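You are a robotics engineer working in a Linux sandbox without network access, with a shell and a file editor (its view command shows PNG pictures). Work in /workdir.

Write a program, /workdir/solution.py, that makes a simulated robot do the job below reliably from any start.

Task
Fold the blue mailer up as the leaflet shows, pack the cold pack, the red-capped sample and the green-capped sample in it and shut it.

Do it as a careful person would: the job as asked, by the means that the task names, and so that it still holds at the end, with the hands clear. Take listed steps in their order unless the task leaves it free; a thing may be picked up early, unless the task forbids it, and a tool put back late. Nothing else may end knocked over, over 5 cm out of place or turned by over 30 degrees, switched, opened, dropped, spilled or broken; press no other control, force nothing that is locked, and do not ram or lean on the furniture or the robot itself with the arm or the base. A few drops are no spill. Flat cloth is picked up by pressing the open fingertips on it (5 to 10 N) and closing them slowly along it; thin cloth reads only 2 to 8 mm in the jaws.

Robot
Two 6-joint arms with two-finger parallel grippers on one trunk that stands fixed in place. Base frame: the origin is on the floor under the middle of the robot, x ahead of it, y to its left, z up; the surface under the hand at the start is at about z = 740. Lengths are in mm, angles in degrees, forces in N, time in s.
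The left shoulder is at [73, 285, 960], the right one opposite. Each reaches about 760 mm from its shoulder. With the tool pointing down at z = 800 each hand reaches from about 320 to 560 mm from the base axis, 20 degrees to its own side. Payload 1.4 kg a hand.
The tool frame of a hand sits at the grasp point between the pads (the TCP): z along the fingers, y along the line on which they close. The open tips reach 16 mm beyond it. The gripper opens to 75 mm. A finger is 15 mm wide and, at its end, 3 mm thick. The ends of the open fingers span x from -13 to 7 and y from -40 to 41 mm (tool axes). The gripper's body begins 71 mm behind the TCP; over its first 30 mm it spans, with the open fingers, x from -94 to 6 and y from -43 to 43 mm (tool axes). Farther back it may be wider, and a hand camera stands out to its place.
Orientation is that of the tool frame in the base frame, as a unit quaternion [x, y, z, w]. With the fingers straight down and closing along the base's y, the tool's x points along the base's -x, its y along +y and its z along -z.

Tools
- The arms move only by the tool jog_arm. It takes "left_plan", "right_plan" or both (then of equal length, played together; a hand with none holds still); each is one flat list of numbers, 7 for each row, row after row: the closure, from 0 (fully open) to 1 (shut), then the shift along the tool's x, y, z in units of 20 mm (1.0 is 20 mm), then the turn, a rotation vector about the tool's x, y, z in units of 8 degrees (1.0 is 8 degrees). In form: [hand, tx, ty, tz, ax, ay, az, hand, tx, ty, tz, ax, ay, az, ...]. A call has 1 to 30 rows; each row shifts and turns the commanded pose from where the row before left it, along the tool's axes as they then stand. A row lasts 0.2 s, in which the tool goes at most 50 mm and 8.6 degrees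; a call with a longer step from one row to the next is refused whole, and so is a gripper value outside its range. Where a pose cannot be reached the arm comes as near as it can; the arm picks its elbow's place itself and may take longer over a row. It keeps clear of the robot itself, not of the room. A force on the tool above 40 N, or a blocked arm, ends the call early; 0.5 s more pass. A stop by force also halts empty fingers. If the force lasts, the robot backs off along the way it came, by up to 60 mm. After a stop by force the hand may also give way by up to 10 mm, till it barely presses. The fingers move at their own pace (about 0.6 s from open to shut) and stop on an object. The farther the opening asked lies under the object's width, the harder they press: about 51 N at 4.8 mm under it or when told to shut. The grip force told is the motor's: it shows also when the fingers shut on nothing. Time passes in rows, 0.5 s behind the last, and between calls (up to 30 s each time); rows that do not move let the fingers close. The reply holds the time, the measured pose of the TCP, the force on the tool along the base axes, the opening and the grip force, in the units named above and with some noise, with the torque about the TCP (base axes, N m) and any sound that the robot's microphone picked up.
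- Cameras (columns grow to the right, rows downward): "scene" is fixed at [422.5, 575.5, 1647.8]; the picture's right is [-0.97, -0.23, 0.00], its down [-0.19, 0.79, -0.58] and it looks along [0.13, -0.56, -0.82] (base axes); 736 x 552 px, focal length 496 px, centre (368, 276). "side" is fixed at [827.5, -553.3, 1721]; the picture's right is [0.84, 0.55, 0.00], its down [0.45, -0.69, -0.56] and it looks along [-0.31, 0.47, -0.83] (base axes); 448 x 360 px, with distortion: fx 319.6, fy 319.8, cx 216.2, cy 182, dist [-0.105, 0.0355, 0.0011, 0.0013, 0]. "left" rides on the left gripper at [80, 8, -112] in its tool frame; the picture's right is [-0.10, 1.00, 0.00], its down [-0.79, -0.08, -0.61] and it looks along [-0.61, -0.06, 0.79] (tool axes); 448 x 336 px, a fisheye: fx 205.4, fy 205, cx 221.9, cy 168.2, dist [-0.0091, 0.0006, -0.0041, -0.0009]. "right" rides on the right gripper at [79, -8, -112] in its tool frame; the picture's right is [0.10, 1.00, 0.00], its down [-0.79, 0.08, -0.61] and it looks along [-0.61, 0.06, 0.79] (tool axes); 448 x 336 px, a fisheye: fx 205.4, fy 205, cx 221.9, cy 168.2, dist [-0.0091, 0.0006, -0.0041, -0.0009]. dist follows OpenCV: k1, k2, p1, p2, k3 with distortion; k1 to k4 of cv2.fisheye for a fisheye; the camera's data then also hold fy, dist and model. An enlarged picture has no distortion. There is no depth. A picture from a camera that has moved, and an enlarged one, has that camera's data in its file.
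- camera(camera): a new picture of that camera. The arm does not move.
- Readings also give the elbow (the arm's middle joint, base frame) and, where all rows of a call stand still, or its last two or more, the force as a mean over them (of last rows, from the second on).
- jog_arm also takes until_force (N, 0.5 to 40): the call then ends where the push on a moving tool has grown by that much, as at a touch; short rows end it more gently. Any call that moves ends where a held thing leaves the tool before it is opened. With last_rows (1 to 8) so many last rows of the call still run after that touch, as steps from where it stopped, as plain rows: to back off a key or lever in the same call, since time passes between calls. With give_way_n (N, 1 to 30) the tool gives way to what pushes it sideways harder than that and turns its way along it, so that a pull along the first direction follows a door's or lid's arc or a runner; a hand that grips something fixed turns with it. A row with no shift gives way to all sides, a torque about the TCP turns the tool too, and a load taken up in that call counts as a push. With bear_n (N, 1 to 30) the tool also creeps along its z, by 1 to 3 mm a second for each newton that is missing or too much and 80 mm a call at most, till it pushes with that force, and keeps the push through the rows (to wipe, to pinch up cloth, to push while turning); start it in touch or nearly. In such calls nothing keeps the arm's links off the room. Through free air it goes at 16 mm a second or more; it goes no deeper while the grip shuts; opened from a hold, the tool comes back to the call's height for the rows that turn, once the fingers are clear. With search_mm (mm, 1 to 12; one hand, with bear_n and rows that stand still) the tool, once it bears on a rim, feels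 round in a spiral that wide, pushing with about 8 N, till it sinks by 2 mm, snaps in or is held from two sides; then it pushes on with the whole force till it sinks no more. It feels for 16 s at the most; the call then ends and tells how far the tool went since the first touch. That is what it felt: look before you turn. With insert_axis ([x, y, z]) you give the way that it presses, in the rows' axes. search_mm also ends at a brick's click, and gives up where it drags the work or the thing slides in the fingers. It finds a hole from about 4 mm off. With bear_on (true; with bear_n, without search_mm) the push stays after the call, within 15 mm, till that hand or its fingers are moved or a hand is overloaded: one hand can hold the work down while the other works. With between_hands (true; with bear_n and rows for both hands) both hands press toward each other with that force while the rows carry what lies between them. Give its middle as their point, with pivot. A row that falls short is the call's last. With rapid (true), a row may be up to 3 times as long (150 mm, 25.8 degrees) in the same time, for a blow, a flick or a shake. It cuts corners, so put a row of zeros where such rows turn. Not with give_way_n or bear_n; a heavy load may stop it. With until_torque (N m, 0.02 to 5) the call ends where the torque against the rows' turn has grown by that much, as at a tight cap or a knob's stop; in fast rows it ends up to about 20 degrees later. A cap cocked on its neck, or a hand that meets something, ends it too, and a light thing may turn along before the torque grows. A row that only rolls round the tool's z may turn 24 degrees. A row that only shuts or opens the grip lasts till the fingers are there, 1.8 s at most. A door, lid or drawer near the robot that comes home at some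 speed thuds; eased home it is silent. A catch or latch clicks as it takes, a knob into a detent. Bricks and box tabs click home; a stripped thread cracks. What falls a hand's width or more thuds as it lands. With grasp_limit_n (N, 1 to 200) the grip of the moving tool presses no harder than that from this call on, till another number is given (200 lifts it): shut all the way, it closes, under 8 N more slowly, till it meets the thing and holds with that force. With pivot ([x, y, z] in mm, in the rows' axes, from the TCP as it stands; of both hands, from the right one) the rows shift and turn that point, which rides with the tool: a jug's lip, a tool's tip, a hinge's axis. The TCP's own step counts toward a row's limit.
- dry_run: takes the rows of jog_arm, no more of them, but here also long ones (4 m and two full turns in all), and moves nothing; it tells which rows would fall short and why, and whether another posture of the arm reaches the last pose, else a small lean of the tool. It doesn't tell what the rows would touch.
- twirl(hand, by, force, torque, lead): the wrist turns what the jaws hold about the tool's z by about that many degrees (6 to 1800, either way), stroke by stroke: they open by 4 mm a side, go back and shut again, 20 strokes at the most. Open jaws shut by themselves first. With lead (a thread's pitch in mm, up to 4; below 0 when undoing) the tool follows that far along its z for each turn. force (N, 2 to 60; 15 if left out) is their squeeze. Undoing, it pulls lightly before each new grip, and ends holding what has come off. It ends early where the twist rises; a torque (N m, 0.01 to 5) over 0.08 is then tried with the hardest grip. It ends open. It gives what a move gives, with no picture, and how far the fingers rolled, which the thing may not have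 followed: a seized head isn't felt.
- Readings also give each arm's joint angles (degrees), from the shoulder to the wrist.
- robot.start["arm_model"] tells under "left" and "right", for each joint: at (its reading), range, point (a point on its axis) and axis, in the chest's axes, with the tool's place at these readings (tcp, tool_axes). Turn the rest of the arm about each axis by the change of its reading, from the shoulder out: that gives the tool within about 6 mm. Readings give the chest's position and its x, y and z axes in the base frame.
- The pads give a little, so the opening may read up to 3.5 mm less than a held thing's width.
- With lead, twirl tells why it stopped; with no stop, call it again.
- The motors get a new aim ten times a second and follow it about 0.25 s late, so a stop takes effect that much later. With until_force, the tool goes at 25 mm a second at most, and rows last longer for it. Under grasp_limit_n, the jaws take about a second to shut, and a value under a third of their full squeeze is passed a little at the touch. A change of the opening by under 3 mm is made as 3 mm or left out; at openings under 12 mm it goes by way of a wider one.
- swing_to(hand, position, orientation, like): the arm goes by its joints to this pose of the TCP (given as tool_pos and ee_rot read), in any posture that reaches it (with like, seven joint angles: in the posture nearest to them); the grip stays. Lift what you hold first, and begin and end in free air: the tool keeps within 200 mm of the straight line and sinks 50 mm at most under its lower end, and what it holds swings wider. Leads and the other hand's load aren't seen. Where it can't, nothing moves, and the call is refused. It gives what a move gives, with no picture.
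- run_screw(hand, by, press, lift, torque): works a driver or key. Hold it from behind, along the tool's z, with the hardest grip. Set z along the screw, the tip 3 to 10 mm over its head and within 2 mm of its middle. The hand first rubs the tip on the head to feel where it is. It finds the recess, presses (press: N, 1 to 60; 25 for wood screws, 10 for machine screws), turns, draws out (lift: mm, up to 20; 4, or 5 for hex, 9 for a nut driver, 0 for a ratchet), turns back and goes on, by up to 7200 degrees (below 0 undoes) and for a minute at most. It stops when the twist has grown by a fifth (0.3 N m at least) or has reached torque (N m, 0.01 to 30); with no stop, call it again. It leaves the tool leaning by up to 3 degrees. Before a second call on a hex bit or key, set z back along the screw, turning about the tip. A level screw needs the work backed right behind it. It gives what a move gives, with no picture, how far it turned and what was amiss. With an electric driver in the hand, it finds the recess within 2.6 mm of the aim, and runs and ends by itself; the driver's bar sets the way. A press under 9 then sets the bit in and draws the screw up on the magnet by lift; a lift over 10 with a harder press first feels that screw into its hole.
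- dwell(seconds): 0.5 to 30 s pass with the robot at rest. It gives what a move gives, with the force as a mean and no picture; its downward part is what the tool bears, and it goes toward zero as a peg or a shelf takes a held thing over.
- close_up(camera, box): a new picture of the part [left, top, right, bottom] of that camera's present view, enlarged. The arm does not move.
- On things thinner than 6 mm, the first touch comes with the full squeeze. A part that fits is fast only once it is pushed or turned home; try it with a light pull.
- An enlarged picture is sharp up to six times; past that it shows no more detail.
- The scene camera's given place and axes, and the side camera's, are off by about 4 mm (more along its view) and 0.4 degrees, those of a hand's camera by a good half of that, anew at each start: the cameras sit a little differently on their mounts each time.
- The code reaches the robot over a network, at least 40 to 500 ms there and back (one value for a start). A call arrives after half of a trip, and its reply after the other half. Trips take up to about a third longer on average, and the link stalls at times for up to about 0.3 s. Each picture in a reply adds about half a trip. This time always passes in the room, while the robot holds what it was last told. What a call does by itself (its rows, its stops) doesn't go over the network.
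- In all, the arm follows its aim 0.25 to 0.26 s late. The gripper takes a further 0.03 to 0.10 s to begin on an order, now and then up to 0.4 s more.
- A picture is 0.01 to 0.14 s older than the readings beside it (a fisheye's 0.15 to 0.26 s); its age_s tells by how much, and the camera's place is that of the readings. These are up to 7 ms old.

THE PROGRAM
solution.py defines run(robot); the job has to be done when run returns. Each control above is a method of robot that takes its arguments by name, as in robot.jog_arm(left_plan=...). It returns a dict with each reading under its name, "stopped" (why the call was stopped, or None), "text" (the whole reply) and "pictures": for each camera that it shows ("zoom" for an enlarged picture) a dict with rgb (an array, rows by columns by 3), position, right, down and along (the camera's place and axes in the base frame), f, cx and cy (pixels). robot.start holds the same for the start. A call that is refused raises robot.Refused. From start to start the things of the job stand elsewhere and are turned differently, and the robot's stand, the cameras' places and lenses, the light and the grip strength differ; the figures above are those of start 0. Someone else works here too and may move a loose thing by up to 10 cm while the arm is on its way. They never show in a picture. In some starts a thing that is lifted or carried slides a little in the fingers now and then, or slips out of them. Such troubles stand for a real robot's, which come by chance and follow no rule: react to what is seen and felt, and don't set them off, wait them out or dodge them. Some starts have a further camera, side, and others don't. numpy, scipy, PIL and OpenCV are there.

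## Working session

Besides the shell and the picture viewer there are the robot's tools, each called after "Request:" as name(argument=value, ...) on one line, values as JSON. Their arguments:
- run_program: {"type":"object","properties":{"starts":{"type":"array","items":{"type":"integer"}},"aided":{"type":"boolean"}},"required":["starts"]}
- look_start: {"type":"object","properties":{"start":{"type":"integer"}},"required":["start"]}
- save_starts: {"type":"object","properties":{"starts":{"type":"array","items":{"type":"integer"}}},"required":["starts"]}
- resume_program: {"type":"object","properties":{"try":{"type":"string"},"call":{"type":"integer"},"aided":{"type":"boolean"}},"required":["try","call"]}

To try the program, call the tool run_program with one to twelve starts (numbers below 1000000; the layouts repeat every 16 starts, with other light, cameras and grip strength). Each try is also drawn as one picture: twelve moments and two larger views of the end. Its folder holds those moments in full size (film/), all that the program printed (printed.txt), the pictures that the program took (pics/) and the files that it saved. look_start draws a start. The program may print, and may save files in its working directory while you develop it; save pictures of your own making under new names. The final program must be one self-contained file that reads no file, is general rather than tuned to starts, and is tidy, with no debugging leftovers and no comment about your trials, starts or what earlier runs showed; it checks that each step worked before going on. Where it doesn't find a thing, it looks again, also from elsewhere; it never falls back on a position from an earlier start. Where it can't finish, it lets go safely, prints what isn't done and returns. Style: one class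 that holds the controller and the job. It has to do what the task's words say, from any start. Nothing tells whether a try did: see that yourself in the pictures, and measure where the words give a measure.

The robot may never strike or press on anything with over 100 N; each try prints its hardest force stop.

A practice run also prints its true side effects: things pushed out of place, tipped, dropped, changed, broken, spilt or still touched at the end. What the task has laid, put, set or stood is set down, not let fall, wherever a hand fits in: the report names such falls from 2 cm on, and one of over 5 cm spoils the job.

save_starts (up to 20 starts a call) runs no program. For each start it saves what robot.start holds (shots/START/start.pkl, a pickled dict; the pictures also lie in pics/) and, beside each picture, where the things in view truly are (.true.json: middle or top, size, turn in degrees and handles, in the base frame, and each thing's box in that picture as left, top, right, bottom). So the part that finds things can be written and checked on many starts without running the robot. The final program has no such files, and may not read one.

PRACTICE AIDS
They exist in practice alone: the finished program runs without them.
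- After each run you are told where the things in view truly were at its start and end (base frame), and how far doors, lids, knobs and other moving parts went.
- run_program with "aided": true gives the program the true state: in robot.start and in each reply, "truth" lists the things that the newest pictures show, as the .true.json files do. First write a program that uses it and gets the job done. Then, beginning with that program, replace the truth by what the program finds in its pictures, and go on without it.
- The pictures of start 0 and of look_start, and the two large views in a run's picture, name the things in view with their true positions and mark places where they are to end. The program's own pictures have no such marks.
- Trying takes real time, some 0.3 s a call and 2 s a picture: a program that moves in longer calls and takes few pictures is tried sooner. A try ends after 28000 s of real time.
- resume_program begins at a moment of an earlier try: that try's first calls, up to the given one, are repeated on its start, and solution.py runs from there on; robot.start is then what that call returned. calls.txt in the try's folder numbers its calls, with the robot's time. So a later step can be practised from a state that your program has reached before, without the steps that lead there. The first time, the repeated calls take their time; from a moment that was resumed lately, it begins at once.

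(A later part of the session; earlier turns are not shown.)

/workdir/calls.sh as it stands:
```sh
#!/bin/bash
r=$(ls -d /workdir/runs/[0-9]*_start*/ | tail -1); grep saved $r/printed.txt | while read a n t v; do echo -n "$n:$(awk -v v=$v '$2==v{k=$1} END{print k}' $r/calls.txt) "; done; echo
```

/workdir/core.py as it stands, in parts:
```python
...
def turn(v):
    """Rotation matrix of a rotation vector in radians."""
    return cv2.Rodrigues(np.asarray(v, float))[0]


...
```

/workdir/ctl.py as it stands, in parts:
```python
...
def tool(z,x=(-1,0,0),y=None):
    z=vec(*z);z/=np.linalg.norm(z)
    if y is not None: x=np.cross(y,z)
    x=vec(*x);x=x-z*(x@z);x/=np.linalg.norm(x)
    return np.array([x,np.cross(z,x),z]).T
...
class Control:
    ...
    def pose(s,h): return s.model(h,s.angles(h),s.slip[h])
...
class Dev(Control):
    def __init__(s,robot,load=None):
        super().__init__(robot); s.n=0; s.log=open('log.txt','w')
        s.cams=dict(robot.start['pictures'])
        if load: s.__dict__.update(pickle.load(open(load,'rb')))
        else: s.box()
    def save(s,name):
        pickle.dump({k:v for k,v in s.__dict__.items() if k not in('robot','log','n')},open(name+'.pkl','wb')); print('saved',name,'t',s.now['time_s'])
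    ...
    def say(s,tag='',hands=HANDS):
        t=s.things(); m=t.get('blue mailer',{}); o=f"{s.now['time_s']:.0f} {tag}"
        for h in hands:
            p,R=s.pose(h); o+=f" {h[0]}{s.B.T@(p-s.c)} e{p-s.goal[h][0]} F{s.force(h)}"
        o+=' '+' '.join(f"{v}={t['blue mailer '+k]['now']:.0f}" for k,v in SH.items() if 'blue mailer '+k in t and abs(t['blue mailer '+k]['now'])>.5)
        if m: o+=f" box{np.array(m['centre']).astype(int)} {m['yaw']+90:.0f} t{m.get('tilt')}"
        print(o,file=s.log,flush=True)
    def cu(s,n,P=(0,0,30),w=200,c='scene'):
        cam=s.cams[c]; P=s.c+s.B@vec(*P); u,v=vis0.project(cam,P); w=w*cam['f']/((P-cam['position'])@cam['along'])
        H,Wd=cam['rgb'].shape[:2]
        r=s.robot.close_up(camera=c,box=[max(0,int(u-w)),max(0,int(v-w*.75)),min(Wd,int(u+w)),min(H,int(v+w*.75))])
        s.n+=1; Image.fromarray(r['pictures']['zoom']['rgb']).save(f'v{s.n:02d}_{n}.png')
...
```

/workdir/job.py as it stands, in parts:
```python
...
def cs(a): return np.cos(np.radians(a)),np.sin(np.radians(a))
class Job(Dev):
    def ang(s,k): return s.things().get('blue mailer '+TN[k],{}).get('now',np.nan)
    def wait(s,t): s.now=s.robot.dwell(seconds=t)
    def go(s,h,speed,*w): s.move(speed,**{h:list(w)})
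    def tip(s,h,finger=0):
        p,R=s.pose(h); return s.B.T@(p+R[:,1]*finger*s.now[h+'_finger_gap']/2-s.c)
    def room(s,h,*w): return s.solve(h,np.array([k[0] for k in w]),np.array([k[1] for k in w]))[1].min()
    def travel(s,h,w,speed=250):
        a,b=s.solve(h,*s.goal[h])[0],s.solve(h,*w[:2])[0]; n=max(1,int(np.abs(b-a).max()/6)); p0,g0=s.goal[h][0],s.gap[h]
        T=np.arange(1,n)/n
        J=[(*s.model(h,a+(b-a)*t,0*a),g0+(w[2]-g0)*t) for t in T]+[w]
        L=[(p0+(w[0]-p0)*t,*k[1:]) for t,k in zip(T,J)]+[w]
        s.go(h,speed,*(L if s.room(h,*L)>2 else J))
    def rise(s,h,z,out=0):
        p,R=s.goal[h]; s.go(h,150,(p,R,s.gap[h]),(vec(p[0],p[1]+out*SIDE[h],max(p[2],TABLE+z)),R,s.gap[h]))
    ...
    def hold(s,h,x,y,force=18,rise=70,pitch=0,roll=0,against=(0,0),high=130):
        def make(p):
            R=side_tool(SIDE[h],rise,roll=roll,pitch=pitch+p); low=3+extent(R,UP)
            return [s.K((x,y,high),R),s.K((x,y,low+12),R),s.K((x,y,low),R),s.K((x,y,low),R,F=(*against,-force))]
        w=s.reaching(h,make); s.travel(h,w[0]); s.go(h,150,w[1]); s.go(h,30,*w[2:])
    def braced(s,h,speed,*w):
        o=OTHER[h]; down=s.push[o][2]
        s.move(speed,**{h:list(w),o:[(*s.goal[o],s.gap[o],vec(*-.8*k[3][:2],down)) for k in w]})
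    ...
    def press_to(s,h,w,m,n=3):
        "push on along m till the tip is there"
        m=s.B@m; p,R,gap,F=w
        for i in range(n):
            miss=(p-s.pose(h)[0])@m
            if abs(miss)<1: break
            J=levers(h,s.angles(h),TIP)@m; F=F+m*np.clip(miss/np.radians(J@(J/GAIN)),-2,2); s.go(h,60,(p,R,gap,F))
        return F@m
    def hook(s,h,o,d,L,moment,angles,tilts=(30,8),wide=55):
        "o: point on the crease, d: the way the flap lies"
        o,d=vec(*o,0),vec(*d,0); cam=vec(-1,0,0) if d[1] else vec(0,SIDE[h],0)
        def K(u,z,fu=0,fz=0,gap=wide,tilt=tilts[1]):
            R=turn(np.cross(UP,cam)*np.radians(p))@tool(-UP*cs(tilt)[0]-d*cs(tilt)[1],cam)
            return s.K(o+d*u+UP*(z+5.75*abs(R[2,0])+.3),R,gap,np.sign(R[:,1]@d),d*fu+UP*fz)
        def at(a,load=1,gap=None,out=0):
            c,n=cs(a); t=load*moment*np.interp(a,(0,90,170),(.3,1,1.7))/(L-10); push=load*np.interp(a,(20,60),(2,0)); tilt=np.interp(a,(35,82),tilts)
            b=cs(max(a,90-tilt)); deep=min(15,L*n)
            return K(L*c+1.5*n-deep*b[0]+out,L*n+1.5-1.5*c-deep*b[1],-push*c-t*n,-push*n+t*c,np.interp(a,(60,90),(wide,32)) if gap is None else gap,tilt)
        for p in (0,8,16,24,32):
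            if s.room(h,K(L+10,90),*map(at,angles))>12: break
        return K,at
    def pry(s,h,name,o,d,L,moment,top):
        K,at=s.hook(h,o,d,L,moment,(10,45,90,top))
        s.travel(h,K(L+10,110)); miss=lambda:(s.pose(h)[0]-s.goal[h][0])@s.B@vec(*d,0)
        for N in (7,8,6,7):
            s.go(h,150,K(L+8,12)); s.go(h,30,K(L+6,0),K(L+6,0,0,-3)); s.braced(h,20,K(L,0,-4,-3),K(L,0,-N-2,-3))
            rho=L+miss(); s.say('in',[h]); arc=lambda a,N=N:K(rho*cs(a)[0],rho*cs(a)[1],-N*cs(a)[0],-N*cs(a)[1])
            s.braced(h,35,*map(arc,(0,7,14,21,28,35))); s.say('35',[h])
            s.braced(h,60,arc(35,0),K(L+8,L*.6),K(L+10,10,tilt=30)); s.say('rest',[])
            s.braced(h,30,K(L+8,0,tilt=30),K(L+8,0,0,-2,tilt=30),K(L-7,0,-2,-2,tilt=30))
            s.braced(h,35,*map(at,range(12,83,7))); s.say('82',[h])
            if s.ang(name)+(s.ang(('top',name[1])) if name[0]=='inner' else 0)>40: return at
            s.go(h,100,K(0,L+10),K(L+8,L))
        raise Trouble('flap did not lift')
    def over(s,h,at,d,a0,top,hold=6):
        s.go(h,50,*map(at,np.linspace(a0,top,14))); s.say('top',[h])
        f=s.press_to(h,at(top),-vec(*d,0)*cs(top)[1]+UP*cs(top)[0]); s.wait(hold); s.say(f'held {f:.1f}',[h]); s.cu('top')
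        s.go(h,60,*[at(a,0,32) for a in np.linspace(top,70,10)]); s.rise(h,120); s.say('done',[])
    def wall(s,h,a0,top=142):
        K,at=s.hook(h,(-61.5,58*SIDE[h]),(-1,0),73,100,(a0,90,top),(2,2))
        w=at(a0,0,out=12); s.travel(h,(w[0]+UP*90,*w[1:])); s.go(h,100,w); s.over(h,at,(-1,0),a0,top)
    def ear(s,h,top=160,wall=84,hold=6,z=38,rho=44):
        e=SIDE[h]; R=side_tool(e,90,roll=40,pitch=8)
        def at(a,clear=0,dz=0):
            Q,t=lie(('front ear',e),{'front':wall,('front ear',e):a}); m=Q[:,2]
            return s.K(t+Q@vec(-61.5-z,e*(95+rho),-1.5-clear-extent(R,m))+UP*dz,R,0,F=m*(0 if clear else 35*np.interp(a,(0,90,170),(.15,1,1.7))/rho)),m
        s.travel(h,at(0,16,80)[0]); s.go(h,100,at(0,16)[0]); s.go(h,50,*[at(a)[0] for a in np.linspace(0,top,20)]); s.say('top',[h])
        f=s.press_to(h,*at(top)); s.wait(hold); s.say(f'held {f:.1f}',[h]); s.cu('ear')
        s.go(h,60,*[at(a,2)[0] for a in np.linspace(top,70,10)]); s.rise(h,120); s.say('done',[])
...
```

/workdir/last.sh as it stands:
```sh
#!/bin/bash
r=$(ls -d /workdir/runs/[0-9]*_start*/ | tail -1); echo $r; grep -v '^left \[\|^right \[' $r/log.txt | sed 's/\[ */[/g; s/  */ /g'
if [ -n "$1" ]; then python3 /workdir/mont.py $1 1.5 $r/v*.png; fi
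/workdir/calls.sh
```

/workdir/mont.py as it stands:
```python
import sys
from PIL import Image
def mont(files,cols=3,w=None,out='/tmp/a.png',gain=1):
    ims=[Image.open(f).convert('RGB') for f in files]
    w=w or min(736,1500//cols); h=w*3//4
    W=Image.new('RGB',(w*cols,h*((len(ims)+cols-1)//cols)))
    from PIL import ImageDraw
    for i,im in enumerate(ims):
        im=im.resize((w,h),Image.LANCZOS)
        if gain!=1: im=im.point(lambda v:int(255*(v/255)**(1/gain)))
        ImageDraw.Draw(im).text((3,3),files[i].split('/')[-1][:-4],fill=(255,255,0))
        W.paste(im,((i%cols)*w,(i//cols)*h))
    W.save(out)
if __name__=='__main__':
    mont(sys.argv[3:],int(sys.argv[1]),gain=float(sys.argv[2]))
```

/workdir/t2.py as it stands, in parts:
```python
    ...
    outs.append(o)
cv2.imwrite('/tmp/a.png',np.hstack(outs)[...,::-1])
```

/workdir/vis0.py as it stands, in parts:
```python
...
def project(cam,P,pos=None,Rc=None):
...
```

Request:
resume_program(try="039_start6", call=24, aided=true)

```text
start 6: the program ran to its end; ended at 76 s after 19 calls; force stops 0; side effects: lab box is still touched; lab box front is still touched; picture: runs/043_start6/film.png
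truly, at the start (base frame, mm): blue mailer middle [399.0, 61.0, 741.0], turned -90.0 degrees; cold pack middle [406.0, 515.0, 748.0], turned 102.0 degrees; blue mailer inside top [403.0, 61.0, 743.0], turned -90.0 degrees; red-capped sample middle [334.0, -288.0, 748.0], turned -31.0 degrees; green-capped sample middle [502.0, -273.0, 748.0], turned -165.0 degrees; blue mailer left front ear middle [302.0, 184.0, 741.0], turned to -0.0 degrees (shut 90.0, open 0.0); blue mailer right front ear middle [302.0, -62.0, 741.0], turned to -0.0 degrees (shut 90.0, open 0.0); blue mailer front wall middle [301.0, 61.0, 741.0], turned to 0.0 degrees (shut 90.0, open 0.0); blue mailer left outer wall middle [399.0, 196.0, 741.0], turned to 0.0 degrees (shut 90.0, open 0.0); blue mailer left wall top middle [399.0, 236.0, 741.0], turned to 0.0 degrees (shut 90.0, open 0.0); blue mailer right outer wall middle [399.0, -74.0, 741.0], turned to 0.0 degrees (shut 90.0, open 0.0); blue mailer right wall top middle [399.0, -114.0, 741.0], turned to 0.0 degrees (shut 90.0, open 0.0); blue mailer left inner wall middle [399.0, 275.0, 741.0], turned to 0.0 degrees (shut 90.0, open 0.0); blue mailer right inner wall middle [399.0, -153.0, 741.0], turned to 0.0 degrees (shut 90.0, open 0.0); blue mailer left back ear middle [496.0, 184.0, 741.0], turned to 0.0 degrees (shut 90.0, open 0.0); blue mailer back wall middle [497.0, 61.0, 741.0], turned to -0.0 degrees (shut 90.0, open 0.0)
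truly, at the end (base frame, mm): blue mailer middle [403.0, 63.0, 741.0], turned -92.0 degrees; cold pack middle [406.0, 515.0, 748.0], turned 102.0 degrees; blue mailer inside top [407.0, 63.0, 743.0], turned -92.0 degrees; red-capped sample middle [334.0, -288.0, 748.0], turned -31.0 degrees; green-capped sample middle [502.0, -273.0, 748.0], turned -165.0 degrees; blue mailer front wall middle [326.0, 65.0, 774.0], turned to 65.0 degrees (shut 90.0, open 0.0); blue mailer right outer wall middle [398.0, -72.0, 741.0], turned to 0.0 degrees (shut 90.0, open 0.0); blue mailer right back ear middle [495.0, -63.0, 742.0], turned to 0.0 degrees (shut 90.0, open 0.0); blue mailer left front ear middle [348.0, 179.0, 782.0], turned to 46.8 degrees (shut 90.0, open 0.0); blue mailer back wall middle [501.0, 60.0, 742.0], turned to 0.0 degrees (shut 90.0, open 0.0); blue mailer right wall top middle [397.0, -112.0, 742.0], turned to -0.0 degrees (shut 90.0, open 0.0); blue mailer right front ear middle [322.0, -57.0, 773.0], turned to 0.0 degrees (shut 90.0, open 0.0); blue mailer left outer wall middle [407.0, 198.0, 742.0], turned to 0.3 degrees (shut 90.0, open 0.0); blue mailer right inner wall middle [396.0, -151.0, 742.0], turned to -0.0 degrees (shut 90.0, open 0.0); blue mailer right lid wing middle [593.0, -58.0, 742.0], turned to 0.0 degrees (shut 90.0, open 0.0); blue mailer lid middle [597.0, 56.0, 742.0], turned to -0.0 degrees (shut 90.0, open 0.0)
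truly, parts that move: blue mailer left front ear turns from 90 (shut) to 0 (open) degrees: -0 at the start, -0 to 47 on the way, 46.8 at the end; blue mailer right front ear turns from 90 (shut) to 0 (open) degrees: -0 at the start, -0 to -0 on the way, 0 at the end; blue mailer front wall turns from 90 (shut) to 0 (open) degrees: 0 at the start, 0 to 65 on the way, 65 at the end; blue mailer left outer wall turns from 90 (shut) to 0 (open) degrees: 0 at the start, 0 to 0.3 on the way, 0.3 at the end; blue mailer left wall top turns from 90 (shut) to 0 (open) degrees: 0 at the start, 0 to 0 on the way, -0 at the end; blue mailer right outer wall turns from 90 (shut) to 0 (open) degrees: 0 at the start, 0 to 0 on the way, 0 at the end; blue mailer right wall top turns from 90 (shut) to 0 (open) degrees: 0 at the start, 0 to 0 on the way, -0 at the end; blue mailer left inner wall turns from 90 (shut) to 0 (open) degrees: 0 at the start, 0 to 0 on the way, -0 at the end
saved s t 62.1
```

```bash
cd /workdir; ./last.sh 3
```

```text
/workdir/runs/043_start6/
62 start l[-114.8 41.5 13.7] e[-1.5 1.5 -1.2] F[0.5 0. -1.7] lfe=47 F=23 box[399 61 741] 0 t0
64 23 [2. 0. -0.] l[-99. 38.8 14.2] e[2.3 -1.2 -0.8] F[2.2 0.6 -1.5] lfe=47 F=23 box[399 61 741] 0 t0
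65 28 [1.8 0. -0. ] l[-96.9 38. 19.9] e[1.8 -2. -0.8] F[1.5 0.3 0.8] lfe=47 F=27 box[399 61 741] 0 t0
66 33 [1.6 0. 0. ] l[-94.4 37.9 25.2] e[1.2 -2.1 -1.1] F[1. 0.1 3. ] lfe=47 F=31 box[399 61 741] 0 t0
68 38 [1.4 0. 0.1] l[-93. 38.2 29.6] e[-1. -1.8 -1.9] F[1. 0.3 3. ] lfe=47 F=34 box[399 61 741] 0 t0
69 43 [1.3 0. 0.2] l[-91. 39. 33.2] e[-3.1 -1. -3.2] F[1. 0.3 4. ] lfe=47 F=36 box[399 61 741] 0 t0
70 50 [1.2 0. 0.3] l[-87.2 39.6 40.9] e[-5.7 -0.4 -1.9] F[1.6 0.2 2.7] lfe=47 F=40 box[399 61 741] 0 t0
71 60 [1.1 0. 0.6] l[-81.9 40.2 47.1] e[-10.6 0.2 -3.1] F[2.2 0.8 -0. ] lfe=47 F=47 box[399 61 742] 0 t0
73 70 [1.3 0. 0.5] l[-79.4 42.3 51.5] e[-15.7 2.3 -4.2] F[3.5 0.7 0.3] lfe=47 F=51 box[401 62 741] -1 t0
74 80 [1.4 0. 0.3] l[-74.5 43.3 56.2] e[-19.2 3.3 -2.9] F[4.3 0.8 -0.4] lfe=47 F=58 box[402 62 741] -2 t0
76 90 [1.6 0. 0. ] l[-69.7 44.1 60. ] e[-22.7 4.1 -0.3] F[5.1 0.9 -2.8] lfe=47 F=65 box[403 63 741] -2 t0
s:30 
```

```bash
cd /workdir
python3 - <<'E'
s=open('job.py').read()
a=s.index("    def hook("); b=s.index("    def pry(")
s=s[:a]+'''    def hook(s,h,o,d,L,k,rest,angles,tilts=(30,8),wide=55,leans=(0,8,16,24,32)):
        "o: point on the crease, d: the way the flap lies"
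        o,d=vec(*o,0),vec(*d,0); cam=vec(-1,0,0) if d[1] else vec(0,SIDE[h],0)
        def K(u,z,fu=0,fz=0,gap=wide,tilt=tilts[1]):
            R=turn(np.cross(UP,cam)*np.radians(p))@tool(-UP*cs(tilt)[0]-d*cs(tilt)[1],cam)
            return s.K(o+d*u+UP*(z+5.75*abs(R[2,0])+.3),R,gap,np.sign(R[:,1]@d),d*fu+UP*fz)
        def at(a,load=1,gap=None,out=0):
            c,n=cs(a); tilt=np.interp(a,(35,82),tilts); push=load*np.interp(a,(20,60),(2,0)); b=cs(max(a,90-tilt)); deep=min(16,L*n)
            t=load*crease(k,a,rest)/(L*max(.4,c*b[0]+n*b[1])-np.interp(a,(80,95),(0,13)))
            return K(L*c+1.5*n-deep*b[0]+out,L*n+1.5-1.5*c-deep*b[1],-push*c-t*b[1],-push*n+t*b[0],np.interp(a,(60,90),(wide,32)) if gap is None else gap,tilt)
        for p in leans:
            if s.room(h,K(L+10,90),*map(at,angles))>12: break
        return K,at
'''+s[b:]
s=s.replace("class Job(Dev):","def crease(k,a,rest=0): return k*max(0,min(a-rest,.38*a+3.5))\nclass Job(Dev):")
s=s.replace("def pry(s,h,name,o,d,L,moment,top):\n        K,at=s.hook(h,o,d,L,moment,(10,45,90,top))","def pry(s,h,name,o,d,L,k,top):\n        K,at=s.hook(h,o,d,L,k,0,(10,45,90,top))")
a=s.index("    def over("); b=s.index("    def ear(")
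s=s[:a]+'''    def over(s,h,at,d,a0,top,hold=6):
        for u,v in ((a0,60),(60,90),(90,120),(120,top)):
            if v>u: s.braced(h,40,*map(at,np.linspace(max(u,a0),v,5))); s.say(f'{v} {s.push[h]}',[h])
        f=s.press_to(h,at(top),-vec(*d,0)*cs(top)[1]+UP*cs(top)[0]); s.wait(hold); s.say(f'held {f:.1f}',[h]); s.cu('top')
        s.braced(h,60,*[at(a,max(0,(a-88)/(top-88)),32) for a in np.linspace(top,72,10)]); s.rise(h,120); s.say('done',[])
    def wall(s,h,a0,top=147):
        K,at=s.hook(h,(-61.5,35*SIDE[h]),(-1,0),73,11,a0,(a0,90,top),(2,2),leans=(22,30))
        w=at(a0,0,out=12); s.travel(h,(w[0]+UP*90,*w[1:])); s.go(h,100,w); s.over(h,at,(-1,0),a0,top)
'''+s[b:]
s=s.replace("s.go(h,60,(p,R,gap,F))","s.braced(h,60,(p,R,gap,F))")
open('job.py','w').write(s)
E
cat > solution.py <<'E'
import sys; sys.path.insert(0,'/workdir')
from job import *
def run(robot):
    s=Job(robot,load='/workdir/runs/039_start6/s2.pkl'); K=s.K
    try:
        s.rise('right',30); s.hold('right',33,-30,24,rise=55,roll=10,high=30)
        s.wall('left',23); s.save('s3')
        s.ear('left'); s.cu('done'); s.save('s4')
    except Trouble as e: print(e)
E
```

```text
(no output)
```

Request:
resume_program(try="039_start6", call=24, aided=true)

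```text
start 6: the program ran to its end; ended at 72 s after 10 calls; force stops 1, the hardest at 40 N; side effects: lab box is still touched; lab box front is still touched; picture: runs/044_start6/film.png
truly, at the start (base frame, mm): blue mailer middle [399.0, 61.0, 741.0], turned -90.0 degrees; cold pack middle [406.0, 515.0, 748.0], turned 102.0 degrees; blue mailer inside top [403.0, 61.0, 743.0], turned -90.0 degrees; red-capped sample middle [334.0, -288.0, 748.0], turned -31.0 degrees; green-capped sample middle [502.0, -273.0, 748.0], turned -165.0 degrees; blue mailer left front ear middle [302.0, 184.0, 741.0], turned to -0.0 degrees (shut 90.0, open 0.0); blue mailer right front ear middle [302.0, -62.0, 741.0], turned to -0.0 degrees (shut 90.0, open 0.0); blue mailer front wall middle [301.0, 61.0, 741.0], turned to 0.0 degrees (shut 90.0, open 0.0); blue mailer left outer wall middle [399.0, 196.0, 741.0], turned to 0.0 degrees (shut 90.0, open 0.0); blue mailer left wall top middle [399.0, 236.0, 741.0], turned to 0.0 degrees (shut 90.0, open 0.0); blue mailer right outer wall middle [399.0, -74.0, 741.0], turned to 0.0 degrees (shut 90.0, open 0.0); blue mailer right wall top middle [399.0, -114.0, 741.0], turned to 0.0 degrees (shut 90.0, open 0.0); blue mailer left inner wall middle [399.0, 275.0, 741.0], turned to 0.0 degrees (shut 90.0, open 0.0); blue mailer right inner wall middle [399.0, -153.0, 741.0], turned to 0.0 degrees (shut 90.0, open 0.0); blue mailer left back ear middle [496.0, 184.0, 741.0], turned to 0.0 degrees (shut 90.0, open 0.0); blue mailer back wall middle [497.0, 61.0, 741.0], turned to -0.0 degrees (shut 90.0, open 0.0)
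truly, at the end (base frame, mm): blue mailer middle [436.0, 61.0, 743.0], turned -94.0 degrees; cold pack middle [406.0, 515.0, 748.0], turned 102.0 degrees; blue mailer inside top [440.0, 61.0, 744.0], turned -94.0 degrees; red-capped sample middle [334.0, -288.0, 748.0], turned -31.0 degrees; green-capped sample middle [502.0, -273.0, 748.0], turned -165.0 degrees; blue mailer front wall middle [355.0, 67.0, 774.0], turned to 56.2 degrees (shut 90.0, open 0.0); blue mailer left front ear middle [380.0, 179.0, 784.0], turned to 46.6 degrees (shut 90.0, open 0.0); blue mailer right outer wall middle [426.0, -73.0, 743.0], turned to -0.0 degrees (shut 90.0, open 0.0); blue mailer back wall middle [534.0, 55.0, 742.0], turned to 0.9 degrees (shut 90.0, open 0.0); blue mailer right front ear middle [347.0, -56.0, 773.0], turned to 0.0 degrees (shut 90.0, open 0.0); blue mailer right back ear middle [524.0, -68.0, 742.0], turned to 0.2 degrees (shut 90.0, open 0.0); blue mailer right wall top middle [424.0, -113.0, 743.0], turned to -0.0 degrees (shut 90.0, open 0.0); blue mailer left outer wall middle [445.0, 196.0, 742.0], turned to -0.0 degrees (shut 90.0, open 0.0); blue mailer left wall top middle [448.0, 236.0, 743.0], turned to 0.6 degrees (shut 90.0, open 0.0); blue mailer right inner wall middle [421.0, -152.0, 742.0], turned to -0.0 degrees (shut 90.0, open 0.0); blue mailer left back ear middle [540.0, 177.0, 742.0], turned to 0.0 degrees (shut 90.0, open 0.0)
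truly, parts that move: blue mailer left front ear turns from 90 (shut) to 0 (open) degrees: -0 at the start, -0 to 47 on the way, 46.6 at the end; blue mailer right front ear turns from 90 (shut) to 0 (open) degrees: -0 at the start, -0 to -0 on the way, 0 at the end; blue mailer front wall turns from 90 (shut) to 0 (open) degrees: 0 at the start, 0 to 93.2 on the way, 56.2 at the end; blue mailer left outer wall turns from 90 (shut) to 0 (open) degrees: 0 at the start, -0.1 to 0 on the way, -0 at the end; blue mailer left wall top turns from 90 (shut) to 0 (open) degrees: 0 at the start, 0 to 0.6 on the way, 0.6 at the end; blue mailer right outer wall turns from 90 (shut) to 0 (open) degrees: 0 at the start, 0 to 0 on the way, -0 at the end; blue mailer right wall top turns from 90 (shut) to 0 (open) degrees: 0 at the start, 0 to 0 on the way, -0 at the end; blue mailer left inner wall turns from 90 (shut) to 0 (open) degrees: 0 at the start, 0 to 0 on the way, -0 at the end
stopped: stopped in row 5 (right hand): the force on the tool passed its limit at 40 N (the readings are from after the stop); the commanded pose is now the measured one
```

```bash
cd /workdir; ./last.sh 3
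```

```text
/workdir/runs/044_start6/
66 60 [4.5 0. 0.2] l[-68.5 35.9 52.4] e[2.8 0.6 1.1] F[4. -0.3 0.4] lfe=47 F=60 box[399 61 741] 0 t0
68 90 [6.4 0. 0. ] l[-40. 35.5 61.3] e[7. 0.3 -0.1] F[5.1 0.9 3.5] lfe=47 F=93 box[399 61 741] 0 t0
70 120 [7.8 0. -4.5] l[-38.7 36.9 53.5] e[-20.3 1.7 -1.1] F[10.4 0.8 -4.8] lfe=47 F=93 box[399 61 741] 0 t0
 hands 35 fing/body cmd 97 fing/wrist
 >> 71.6 stops so far: 1, the hardest at 40 N
 >> 71.6 stopped in row 5 (right hand): the force on the tool passed its limit at 40 N (the readings are from after the stop); the commanded pose is now the measured one
Traceback (most recent call last):
  File "/workdir/mont.py", line 15, in <module>
    mont(sys.argv[3:],int(sys.argv[1]),gain=float(sys.argv[2]))
    ~~~~^^^^^^^^^^^^^^^^^^^^^^^^^^^^^^^^^^^^^^^^^^^^^^^^^^^^^^^
  File "/workdir/mont.py", line 4, in mont
    ims=[Image.open(f).convert('RGB') for f in files]
         ~~~~~~~~~~^^^
FileNotFoundError: [Errno 2] No such file or directory: '/workdir/runs/044_start6//v*.png'
```

```bash
cd /workdir
cat > solution.py <<'E'
import sys; sys.path.insert(0,'/workdir')
from job import *
def run(robot):
    s=Job(robot,load='/workdir/runs/039_start6/s2.pkl'); K=s.K; h='left'
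    try:
        def at(a,clear=0,F=1):
            Q,t=lie(('front ear',1),{'front':23,('front ear',1):a})
            return K(t+Q@vec(-95,140,1.5+clear)+UP*1.5,DOWN,0,F=-Q[:,2]*F*(clear==0)*.6)
        s.travel(h,at(47,50)); s.go(h,80,at(47,10))
        for a,t in ((20,3),(0,.5),(0,3),(-4,8)):
            s.go(h,50,at(47,0,0),at(a)); s.say(f'at {a}',[h]); s.wait(t); s.say(f'{t}s',[h]); s.go(h,60,at(47,10)); s.say('free',[]); s.wait(2); s.say('free',[])
        s.rise(h,120); s.save('s3')
    except Trouble as e: print(e)
E
```

```text
(no output)
```

Request:
resume_program(try="039_start6", call=24, aided=true)

```text
start 6: the program ran to its end; ended at 92 s after 19 calls; force stops 0; side effects: lab box is still touched; picture: runs/045_start6/film.png
truly, at the start (base frame, mm): blue mailer middle [399.0, 61.0, 741.0], turned -90.0 degrees; cold pack middle [406.0, 515.0, 748.0], turned 102.0 degrees; blue mailer inside top [403.0, 61.0, 743.0], turned -90.0 degrees; red-capped sample middle [334.0, -288.0, 748.0], turned -31.0 degrees; green-capped sample middle [502.0, -273.0, 748.0], turned -165.0 degrees; blue mailer left front ear middle [302.0, 184.0, 741.0], turned to -0.0 degrees (shut 90.0, open 0.0); blue mailer right front ear middle [302.0, -62.0, 741.0], turned to -0.0 degrees (shut 90.0, open 0.0); blue mailer front wall middle [301.0, 61.0, 741.0], turned to 0.0 degrees (shut 90.0, open 0.0); blue mailer left outer wall middle [399.0, 196.0, 741.0], turned to 0.0 degrees (shut 90.0, open 0.0); blue mailer left wall top middle [399.0, 236.0, 741.0], turned to 0.0 degrees (shut 90.0, open 0.0); blue mailer right outer wall middle [399.0, -74.0, 741.0], turned to 0.0 degrees (shut 90.0, open 0.0); blue mailer right wall top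 middle [399.0, -114.0, 741.0], turned to 0.0 degrees (shut 90.0, open 0.0); blue mailer left inner wall middle [399.0, 275.0, 741.0], turned to 0.0 degrees (shut 90.0, open 0.0); blue mailer right inner wall middle [399.0, -153.0, 741.0], turned to 0.0 degrees (shut 90.0, open 0.0); blue mailer left back ear middle [496.0, 184.0, 741.0], turned to 0.0 degrees (shut 90.0, open 0.0); blue mailer back wall middle [497.0, 61.0, 741.0], turned to -0.0 degrees (shut 90.0, open 0.0)
truly, at the end (base frame, mm): blue mailer middle [399.0, 61.0, 741.0], turned -90.0 degrees; cold pack middle [406.0, 515.0, 748.0], turned 102.0 degrees; blue mailer inside top [403.0, 61.0, 743.0], turned -90.0 degrees; red-capped sample middle [334.0, -288.0, 748.0], turned -31.0 degrees; green-capped sample middle [502.0, -273.0, 748.0], turned -165.0 degrees; blue mailer front wall middle [303.0, 61.0, 752.0], turned to 17.0 degrees (shut 90.0, open 0.0); blue mailer right front ear middle [304.0, -61.0, 752.0], turned to 0.0 degrees (shut 90.0, open 0.0); blue mailer right outer wall middle [399.0, -74.0, 742.0], turned to 0.0 degrees (shut 90.0, open 0.0); blue mailer left front ear middle [306.0, 183.0, 757.0], turned to 11.2 degrees (shut 90.0, open 0.0); blue mailer right wall top middle [399.0, -114.0, 742.0], turned to -0.0 degrees (shut 90.0, open 0.0); blue mailer back wall middle [497.0, 61.0, 742.0], turned to -0.0 degrees (shut 90.0, open 0.0); blue mailer right back ear middle [496.0, -61.0, 741.0], turned to 0.0 degrees (shut 90.0, open 0.0); blue mailer left outer wall middle [399.0, 196.0, 742.0], turned to 0.0 degrees (shut 90.0, open 0.0); blue mailer left wall top middle [399.0, 236.0, 742.0], turned to -0.0 degrees (shut 90.0, open 0.0); blue mailer right inner wall middle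 [399.0, -153.0, 742.0], turned to -0.0 degrees (shut 90.0, open 0.0); blue mailer left inner wall middle [399.0, 275.0, 742.0], turned to -0.0 degrees (shut 90.0, open 0.0)
truly, parts that move: blue mailer left front ear turns from 90 (shut) to 0 (open) degrees: -0 at the start, -1.2 to 47 on the way, 11.2 at the end; blue mailer right front ear turns from 90 (shut) to 0 (open) degrees: -0 at the start, -0 to -0 on the way, 0 at the end; blue mailer front wall turns from 90 (shut) to 0 (open) degrees: 0 at the start, 0 to 22.8 on the way, 17 at the end; blue mailer left outer wall turns from 90 (shut) to 0 (open) degrees: 0 at the start, 0 to 0 on the way, 0 at the end; blue mailer left wall top turns from 90 (shut) to 0 (open) degrees: 0 at the start, 0 to 0 on the way, -0 at the end; blue mailer right outer wall turns from 90 (shut) to 0 (open) degrees: 0 at the start, 0 to 0 on the way, 0 at the end; blue mailer right wall top turns from 90 (shut) to 0 (open) degrees: 0 at the start, 0 to 0 on the way, -0 at the end; blue mailer left inner wall turns from 90 (shut) to 0 (open) degrees: 0 at the start, 0 to 0 on the way, -0 at the end
saved s3 t 92.2
```

```bash
cd /workdir; ./last.sh
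```

```text
/workdir/runs/045_start6/
51 at 20 l[-89.6 137.8 29.4] e[-3.9 1. -2.1] F[0.1 0.7 -2.6] lfe=18 F=20 box[399 61 741] 0 t0
55 3s l[-89.4 138. 29.3] e[-3.6 1.2 -2.2] F[0. 0.7 -2.3] lfe=18 F=20 box[399 61 741] 0 t0
56 free lfe=32 F=20 box[399 61 741] 0 t0
59 free lfe=32 F=20 box[399 61 741] 0 t0
61 at 0 l[-93.4 139.3 16.1] e[-1.7 -0.7 -1.4] F[-0.2 0.2 -2.5] lfe=1 F=19 box[399 61 741] 0 t0
62 0.5s l[-93.7 140. 15.8] e[-2. 0. -1.6] F[-0.2 0.1 -2.1] lfe=1 F=19 box[399 61 741] 0 t0
64 free lfe=16 F=19 box[399 61 741] 0 t0
66 free lfe=16 F=19 box[399 61 741] 0 t0
68 at 0 l[-94.9 140.4 15.5] e[-3.1 0.4 -1.9] F[-0.2 0.1 -2.6] F=19 box[399 61 741] 0 t0
72 3s l[-95.1 140.7 15.4] e[-3.3 0.7 -2. ] F[-0.2 0.1 -2.4] F=19 box[399 61 741] 0 t0
73 free lfe=13 F=19 box[399 61 741] 0 t0
76 free lfe=13 F=19 box[399 61 741] 0 t0
78 at -4 l[-98. 141.6 13.7] e[-5. 1.6 -0.8] F[-0.1 -0.1 -1.9] lfe=-1 F=17 box[399 61 741] 0 t0
86 8s l[-98. 141.4 13.3] e[-5. 1.4 -1.2] F[-0.1 -0. -1.6] lfe=-1 F=16 box[399 61 741] 0 t0
88 free lfe=11 F=17 box[399 61 741] 0 t0
91 free lfe=11 F=17 box[399 61 741] 0 t0
s3:43 
```

```bash
cd /workdir
cat > solution.py <<'E'
import sys; sys.path.insert(0,'/workdir')
from job import *
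def run(robot):
    s=Job(robot,load='/workdir/runs/037_start6/s0.pkl'); h='left'; L=73
    try:
        s.rise('right',30); s.hold('right',33,-25,18,rise=55,roll=10,high=30)
        K,at=s.hook(h,(-61.5,30),(-1,0),73,11,0,(10,90,147),(6,6),leans=(0,))
        s.travel(h,K(L+10,110)); miss=lambda:(s.pose(h)[0]-s.goal[h][0])@s.B@vec(-1,0,0); s.go(h,150,K(L+8,12)); s.save('s')
        for N,v in ((9,120),(9,120),(9,60)):
            s.go(h,150,K(L+8,12)); s.go(h,30,K(L+6,0),K(L+6,0,0,-3)); s.braced(h,20,K(L,0,-4,-3),K(L,0,-N-2,-3))
            rho=L+miss(); s.say('in',[h]); arc=lambda a,N=N:K(rho*cs(a)[0],rho*cs(a)[1],-N*cs(a)[0],-N*cs(a)[1]+crease(11,a)/73*(N>0))
            s.braced(h,v,arc(0),arc(15),arc(30)); s.say('30',[h])
            s.braced(h,60,arc(30,0),K(L+8,L*.6),K(L+10,10)); s.say('rest',[])
    except Trouble as e: print(e)
E
```

```text
(no output)
```

Request:
resume_program(try="037_start6", call=4, aided=true)

```text
start 6: the program ran to its end; ended at 50 s after 21 calls; force stops 0; side effects: lab box is still touched; picture: runs/046_start6/film.png
truly, at the start (base frame, mm): blue mailer middle [399.0, 61.0, 741.0], turned -90.0 degrees; cold pack middle [406.0, 515.0, 748.0], turned 102.0 degrees; blue mailer inside top [403.0, 61.0, 743.0], turned -90.0 degrees; red-capped sample middle [334.0, -288.0, 748.0], turned -31.0 degrees; green-capped sample middle [502.0, -273.0, 748.0], turned -165.0 degrees; blue mailer left front ear middle [302.0, 184.0, 741.0], turned to -0.0 degrees (shut 90.0, open 0.0); blue mailer right front ear middle [302.0, -62.0, 741.0], turned to -0.0 degrees (shut 90.0, open 0.0); blue mailer front wall middle [301.0, 61.0, 741.0], turned to 0.0 degrees (shut 90.0, open 0.0); blue mailer left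 outer wall middle [399.0, 196.0, 741.0], turned to 0.0 degrees (shut 90.0, open 0.0); blue mailer left wall top middle [399.0, 236.0, 741.0], turned to 0.0 degrees (shut 90.0, open 0.0); blue mailer right outer wall middle [399.0, -74.0, 741.0], turned to 0.0 degrees (shut 90.0, open 0.0); blue mailer right wall top middle [399.0, -114.0, 741.0], turned to 0.0 degrees (shut 90.0, open 0.0); blue mailer left inner wall middle [399.0, 275.0, 741.0], turned to 0.0 degrees (shut 90.0, open 0.0); blue mailer right inner wall middle [399.0, -153.0, 741.0], turned to 0.0 degrees (shut 90.0, open 0.0); blue mailer left back ear middle [496.0, 184.0, 741.0], turned to 0.0 degrees (shut 90.0, open 0.0); blue mailer back wall middle [497.0, 61.0, 741.0], turned to -0.0 degrees (shut 90.0, open 0.0)
truly, at the end (base frame, mm): blue mailer middle [412.0, 64.0, 741.0], turned -96.0 degrees; cold pack middle [406.0, 515.0, 748.0], turned 102.0 degrees; blue mailer inside top [415.0, 63.0, 743.0], turned -96.0 degrees; red-capped sample middle [334.0, -288.0, 748.0], turned -31.0 degrees; green-capped sample middle [502.0, -273.0, 748.0], turned -165.0 degrees; blue mailer front wall middle [314.0, 73.0, 742.0], turned to -0.0 degrees (shut 90.0, open 0.0); blue mailer back wall middle [509.0, 54.0, 741.0], turned to 0.0 degrees (shut 90.0, open 0.0); blue mailer right outer wall middle [398.0, -71.0, 742.0], turned to 0.0 degrees (shut 90.0, open 0.0); blue mailer right back ear middle [496.0, -68.0, 742.0], turned to 0.3 degrees (shut 90.0, open 0.0); blue mailer left front ear middle [327.0, 195.0, 742.0], turned to 0.0 degrees (shut 90.0, open 0.0); blue mailer right wall top middle [394.0, -110.0, 742.0], turned to -0.0 degrees (shut 90.0, open 0.0); blue mailer right front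 ear middle [303.0, -49.0, 742.0], turned to 0.1 degrees (shut 90.0, open 0.0); blue mailer lid middle [605.0, 44.0, 742.0], turned to 0.0 degrees (shut 90.0, open 0.0); blue mailer left back ear middle [520.0, 176.0, 742.0], turned to 0.1 degrees (shut 90.0, open 0.0); blue mailer left outer wall middle [425.0, 198.0, 742.0], turned to 0.5 degrees (shut 90.0, open 0.0); blue mailer right inner wall middle [390.0, -150.0, 742.0], turned to -0.0 degrees (shut 90.0, open 0.0)
truly, parts that move: blue mailer left front ear turns from 90 (shut) to 0 (open) degrees: -0 at the start, -0 to -0 on the way, 0 at the end; blue mailer right front ear turns from 90 (shut) to 0 (open) degrees: -0 at the start, -0 to 0.1 on the way, 0.1 at the end; blue mailer front wall turns from 90 (shut) to 0 (open) degrees: 0 at the start, 0 to 0.2 on the way, -0 at the end; blue mailer left outer wall turns from 90 (shut) to 0 (open) degrees: 0 at the start, 0 to 0.5 on the way, 0.5 at the end; blue mailer left wall top turns from 90 (shut) to 0 (open) degrees: 0 at the start, 0 to 0 on the way, -0 at the end; blue mailer right outer wall turns from 90 (shut) to 0 (open) degrees: 0 at the start, 0 to 0.1 on the way, 0 at the end; blue mailer right wall top turns from 90 (shut) to 0 (open) degrees: 0 at the start, 0 to 0 on the way, -0 at the end; blue mailer left inner wall turns from 90 (shut) to 0 (open) degrees: 0 at the start, 0 to 0 on the way, -0 at the end
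saved s t 23.0
```

```bash
cd /workdir; ./last.sh
```

```text
/workdir/runs/046_start6/
 hands 25 fing/cam cmd 49 fing/cam
 hands 25 fing/cam cmd 49 fing/cam
 hands 26 fing/cam cmd 45 fing/cam
 hands 23 body/cam cmd 20 fing/cam
28 in l[-102. 32.1 2.8] e[5.2 2.1 -0.4] F[9.9 -0.5 1.6] box[399 61 741] 0 t0
 hands 13 fing/cam cmd 24 fing/cam
29 30 l[-56.9 17. 45.9] e[36. -13. 8.8] F[1.1 0.1 2.9] box[403 62 741] -2 t0
 hands 13 fing/cam cmd 41 fing/cam
32 rest box[403 62 741] -2 t0
 hands 25 fing/cam cmd 40 fing/cam
 hands 26 fing/cam cmd 37 fing/cam
 hands 23 body/cam cmd 20 fing/cam
36 in l[-97.4 30.1 2.9] e[9.7 0.1 -0.3] F[9.1 -0.5 2.3] box[404 62 741] -2 t0
 hands 13 fing/cam cmd 23 fing/cam
38 30 l[-47. 12.2 47.9] e[41.9 -17.8 13.1] F[1.2 0.2 1.4] box[408 63 741] -4 t0
 hands 13 fing/cam cmd 41 fing/cam
41 rest box[408 63 741] -4 t0
 hands 25 fing/cam cmd 41 fing/cam
 hands 26 fing/cam cmd 37 fing/cam
 hands 23 body/cam cmd 20 fing/cam
45 in l[-93. 27.8 3.8] e[14.1 -2.2 0.7] F[8.6 -0.4 1.6] box[408 63 741] -4 t0
 hands 13 fing/cam cmd 23 fing/cam
47 30 l[-44.8 13.9 45.6] e[40.4 -16.1 12.9] F[1.5 0.1 1. ] box[412 64 741] -6 t0
 hands 13 fing/cam cmd 41 fing/cam
50 rest box[412 64 741] -6 t0
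s:10 
```

```bash
cd /workdir
cat > solution.py <<'E'
import sys; sys.path.insert(0,'/workdir')
from job import *
def run(robot):
    s=Job(robot,load='/workdir/runs/045_start6/s3.pkl'); K=s.K
    try:
        s.rise('right',30); s.hold('right',33,-35,19,rise=55,roll=10,high=30); s.save('s')
        s.wall('left',17); s.save('s3')
    except Trouble as e: print(e)
E
sed -i 's/for u,v in ((a0,60),(60,90),(90,120),(120,top)):/for u,v in ((a0,60),(60,90),(90,102),(102,114),(114,130),(130,top)):/' job.py
```

```text
(no output)
```

Request:
resume_program(try="045_start6", call=43, aided=true)

```text
start 6: the program ran to its end; ended at 116 s after 10 calls; force stops 1, the hardest at 40 N; side effects: lab box is still touched; lab box front is still touched; picture: runs/047_start6/film.png
truly, at the start (base frame, mm): blue mailer middle [399.0, 61.0, 741.0], turned -90.0 degrees; cold pack middle [406.0, 515.0, 748.0], turned 102.0 degrees; blue mailer inside top [403.0, 61.0, 743.0], turned -90.0 degrees; red-capped sample middle [334.0, -288.0, 748.0], turned -31.0 degrees; green-capped sample middle [502.0, -273.0, 748.0], turned -165.0 degrees; blue mailer left front ear middle [302.0, 184.0, 741.0], turned to -0.0 degrees (shut 90.0, open 0.0); blue mailer right front ear middle [302.0, -62.0, 741.0], turned to -0.0 degrees (shut 90.0, open 0.0); blue mailer front wall middle [301.0, 61.0, 741.0], turned to 0.0 degrees (shut 90.0, open 0.0); blue mailer left outer wall middle [399.0, 196.0, 741.0], turned to 0.0 degrees (shut 90.0, open 0.0); blue mailer left wall top middle [399.0, 236.0, 741.0], turned to 0.0 degrees (shut 90.0, open 0.0); blue mailer right outer wall middle [399.0, -74.0, 741.0], turned to 0.0 degrees (shut 90.0, open 0.0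); blue mailer right wall top middle [399.0, -114.0, 741.0], turned to 0.0 degrees (shut 90.0, open 0.0); blue mailer left inner wall middle [399.0, 275.0, 741.0], turned to 0.0 degrees (shut 90.0, open 0.0); blue mailer right inner wall middle [399.0, -153.0, 741.0], turned to 0.0 degrees (shut 90.0, open 0.0); blue mailer left back ear middle [496.0, 184.0, 741.0], turned to 0.0 degrees (shut 90.0, open 0.0); blue mailer back wall middle [497.0, 61.0, 741.0], turned to -0.0 degrees (shut 90.0, open 0.0)
truly, at the end (base frame, mm): blue mailer middle [425.0, 60.0, 742.0], turned -93.0 degrees; cold pack middle [406.0, 515.0, 748.0], turned 102.0 degrees; blue mailer inside top [429.0, 60.0, 743.0], turned -93.0 degrees; red-capped sample middle [334.0, -288.0, 748.0], turned -31.0 degrees; green-capped sample middle [502.0, -273.0, 748.0], turned -165.0 degrees; blue mailer front wall middle [362.0, 63.0, 778.0], turned to 88.0 degrees (shut 90.0, open 0.0); blue mailer left front ear middle [373.0, 185.0, 777.0], turned to 11.7 degrees (shut 90.0, open 0.0); blue mailer right outer wall middle [419.0, -75.0, 742.0], turned to 0.0 degrees (shut 90.0, open 0.0); blue mailer back wall middle [523.0, 56.0, 742.0], turned to 0.0 degrees (shut 90.0, open 0.0); blue mailer right front ear middle [356.0, -59.0, 777.0], turned to -0.2 degrees (shut 90.0, open 0.0); blue mailer right back ear middle [516.0, -67.0, 742.0], turned to 1.1 degrees (shut 90.0, open 0.0); blue mailer left outer wall middle [431.0, 195.0, 742.0], turned to 0.0 degrees (shut 90.0, open 0.0); blue mailer right wall top middle [417.0, -115.0, 742.0], turned to 0.0 degrees (shut 90.0, open 0.0); blue mailer left wall top middle [433.0, 235.0, 742.0], turned to 0.7 degrees (shut 90.0, open 0.0); blue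 mailer right inner wall middle [415.0, -154.0, 742.0], turned to 0.0 degrees (shut 90.0, open 0.0); blue mailer left back ear middle [527.0, 178.0, 742.0], turned to 0.0 degrees (shut 90.0, open 0.0)
truly, parts that move: blue mailer left front ear turns from 90 (shut) to 0 (open) degrees: -0 at the start, -1.2 to 47 on the way, 11.7 at the end; blue mailer right front ear turns from 90 (shut) to 0 (open) degrees: -0 at the start, -0.2 to -0 on the way, -0.2 at the end; blue mailer front wall turns from 90 (shut) to 0 (open) degrees: 0 at the start, 0 to 111.8 on the way, 88 at the end; blue mailer left outer wall turns from 90 (shut) to 0 (open) degrees: 0 at the start, -2.9 to 0.1 on the way, 0 at the end; blue mailer left wall top turns from 90 (shut) to 0 (open) degrees: 0 at the start, 0 to 2.1 on the way, 0.7 at the end; blue mailer right outer wall turns from 90 (shut) to 0 (open) degrees: 0 at the start, 0 to 1 on the way, 0 at the end; blue mailer right wall top turns from 90 (shut) to 0 (open) degrees: 0 at the start, 0 to 0 on the way, 0 at the end; blue mailer left inner wall turns from 90 (shut) to 0 (open) degrees: 0 at the start, 0 to 0 on the way, -0 at the end
saved s t 100.1
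stopped: stopped in row 5 (right hand): the force on the tool passed its limit at 40 N (the readings are from after the stop); the commanded pose is now the measured one
```

```bash
cd /workdir; ./last.sh
```

```text
/workdir/runs/047_start6/
111 60 [4.5 0. 0.2] l[-65.2 36. 52.4] e[6.1 0.7 1.1] F[2.9 0.3 2.4] lfe=12 F=62 box[399 61 741] 0 t0
113 90 [6.4 0. 0. ] l[-32. 35.4 60.2] e[15. 0.2 -1.3] F[4.1 0.7 3.4] lfe=12 F=102 lo=-1 box[399 61 742] 0 t0
114 102 [7.6 0. -1.6] l[-21.7 35.2 59. ] e[13.4 -0. -1.6] F[4.9 1.2 2.8] lfe=11 rbe=1 F=112 lo=-3 ro=1 lt=2 box[399 61 743] 0 t1
 >> 116.2 stops so far: 1, the hardest at 40 N
 >> 116.2 stopped in row 5 (right hand): the force on the tool passed its limit at 40 N (the readings are from after the stop); the commanded pose is now the measured one
s:47 
```

```bash
cd /workdir
cat > e1.py <<'E'
from ctl import *
import json,glob
T=[]
for n in range(16):
    st=pickle.load(open(f'shots/{n}/start.pkl','rb')); tr=json.load(open(glob.glob(f'shots/{n}/pics/*scene.true.json')[0])); tr=tr if isinstance(tr,list) else tr['things']
    m=tr[0]; cam=st['pictures']['scene']; bx,by=m['centre'][:2]
    X,Y=np.meshgrid(np.arange(420,-220,-2.),np.arange(330,-330,-2.),indexing='ij')
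    uv=vis0.project(cam,np.stack([X+bx,Y+by,740+0*X],-1)).astype('f4'); im=cv2.remap(cam['rgb'],uv[...,0],uv[...,1],cv2.INTER_LINEAR)
    im=(255*(im/255.)**.7).astype('u1'); im[(420+150)//2,::6]=(255,0,0); im[(420-322)//2,::6]=(255,0,0)
    cv2.putText(im,f'{n} {bx:.0f}',(3,14),0,.5,(255,255,0),1); T.append(im)
Image.fromarray(np.vstack([np.hstack(T[i:i+4]) for i in (0,4,8,12)])).save('/tmp/a.png')
E
python3 e1.py
```

```text
(no output)
```

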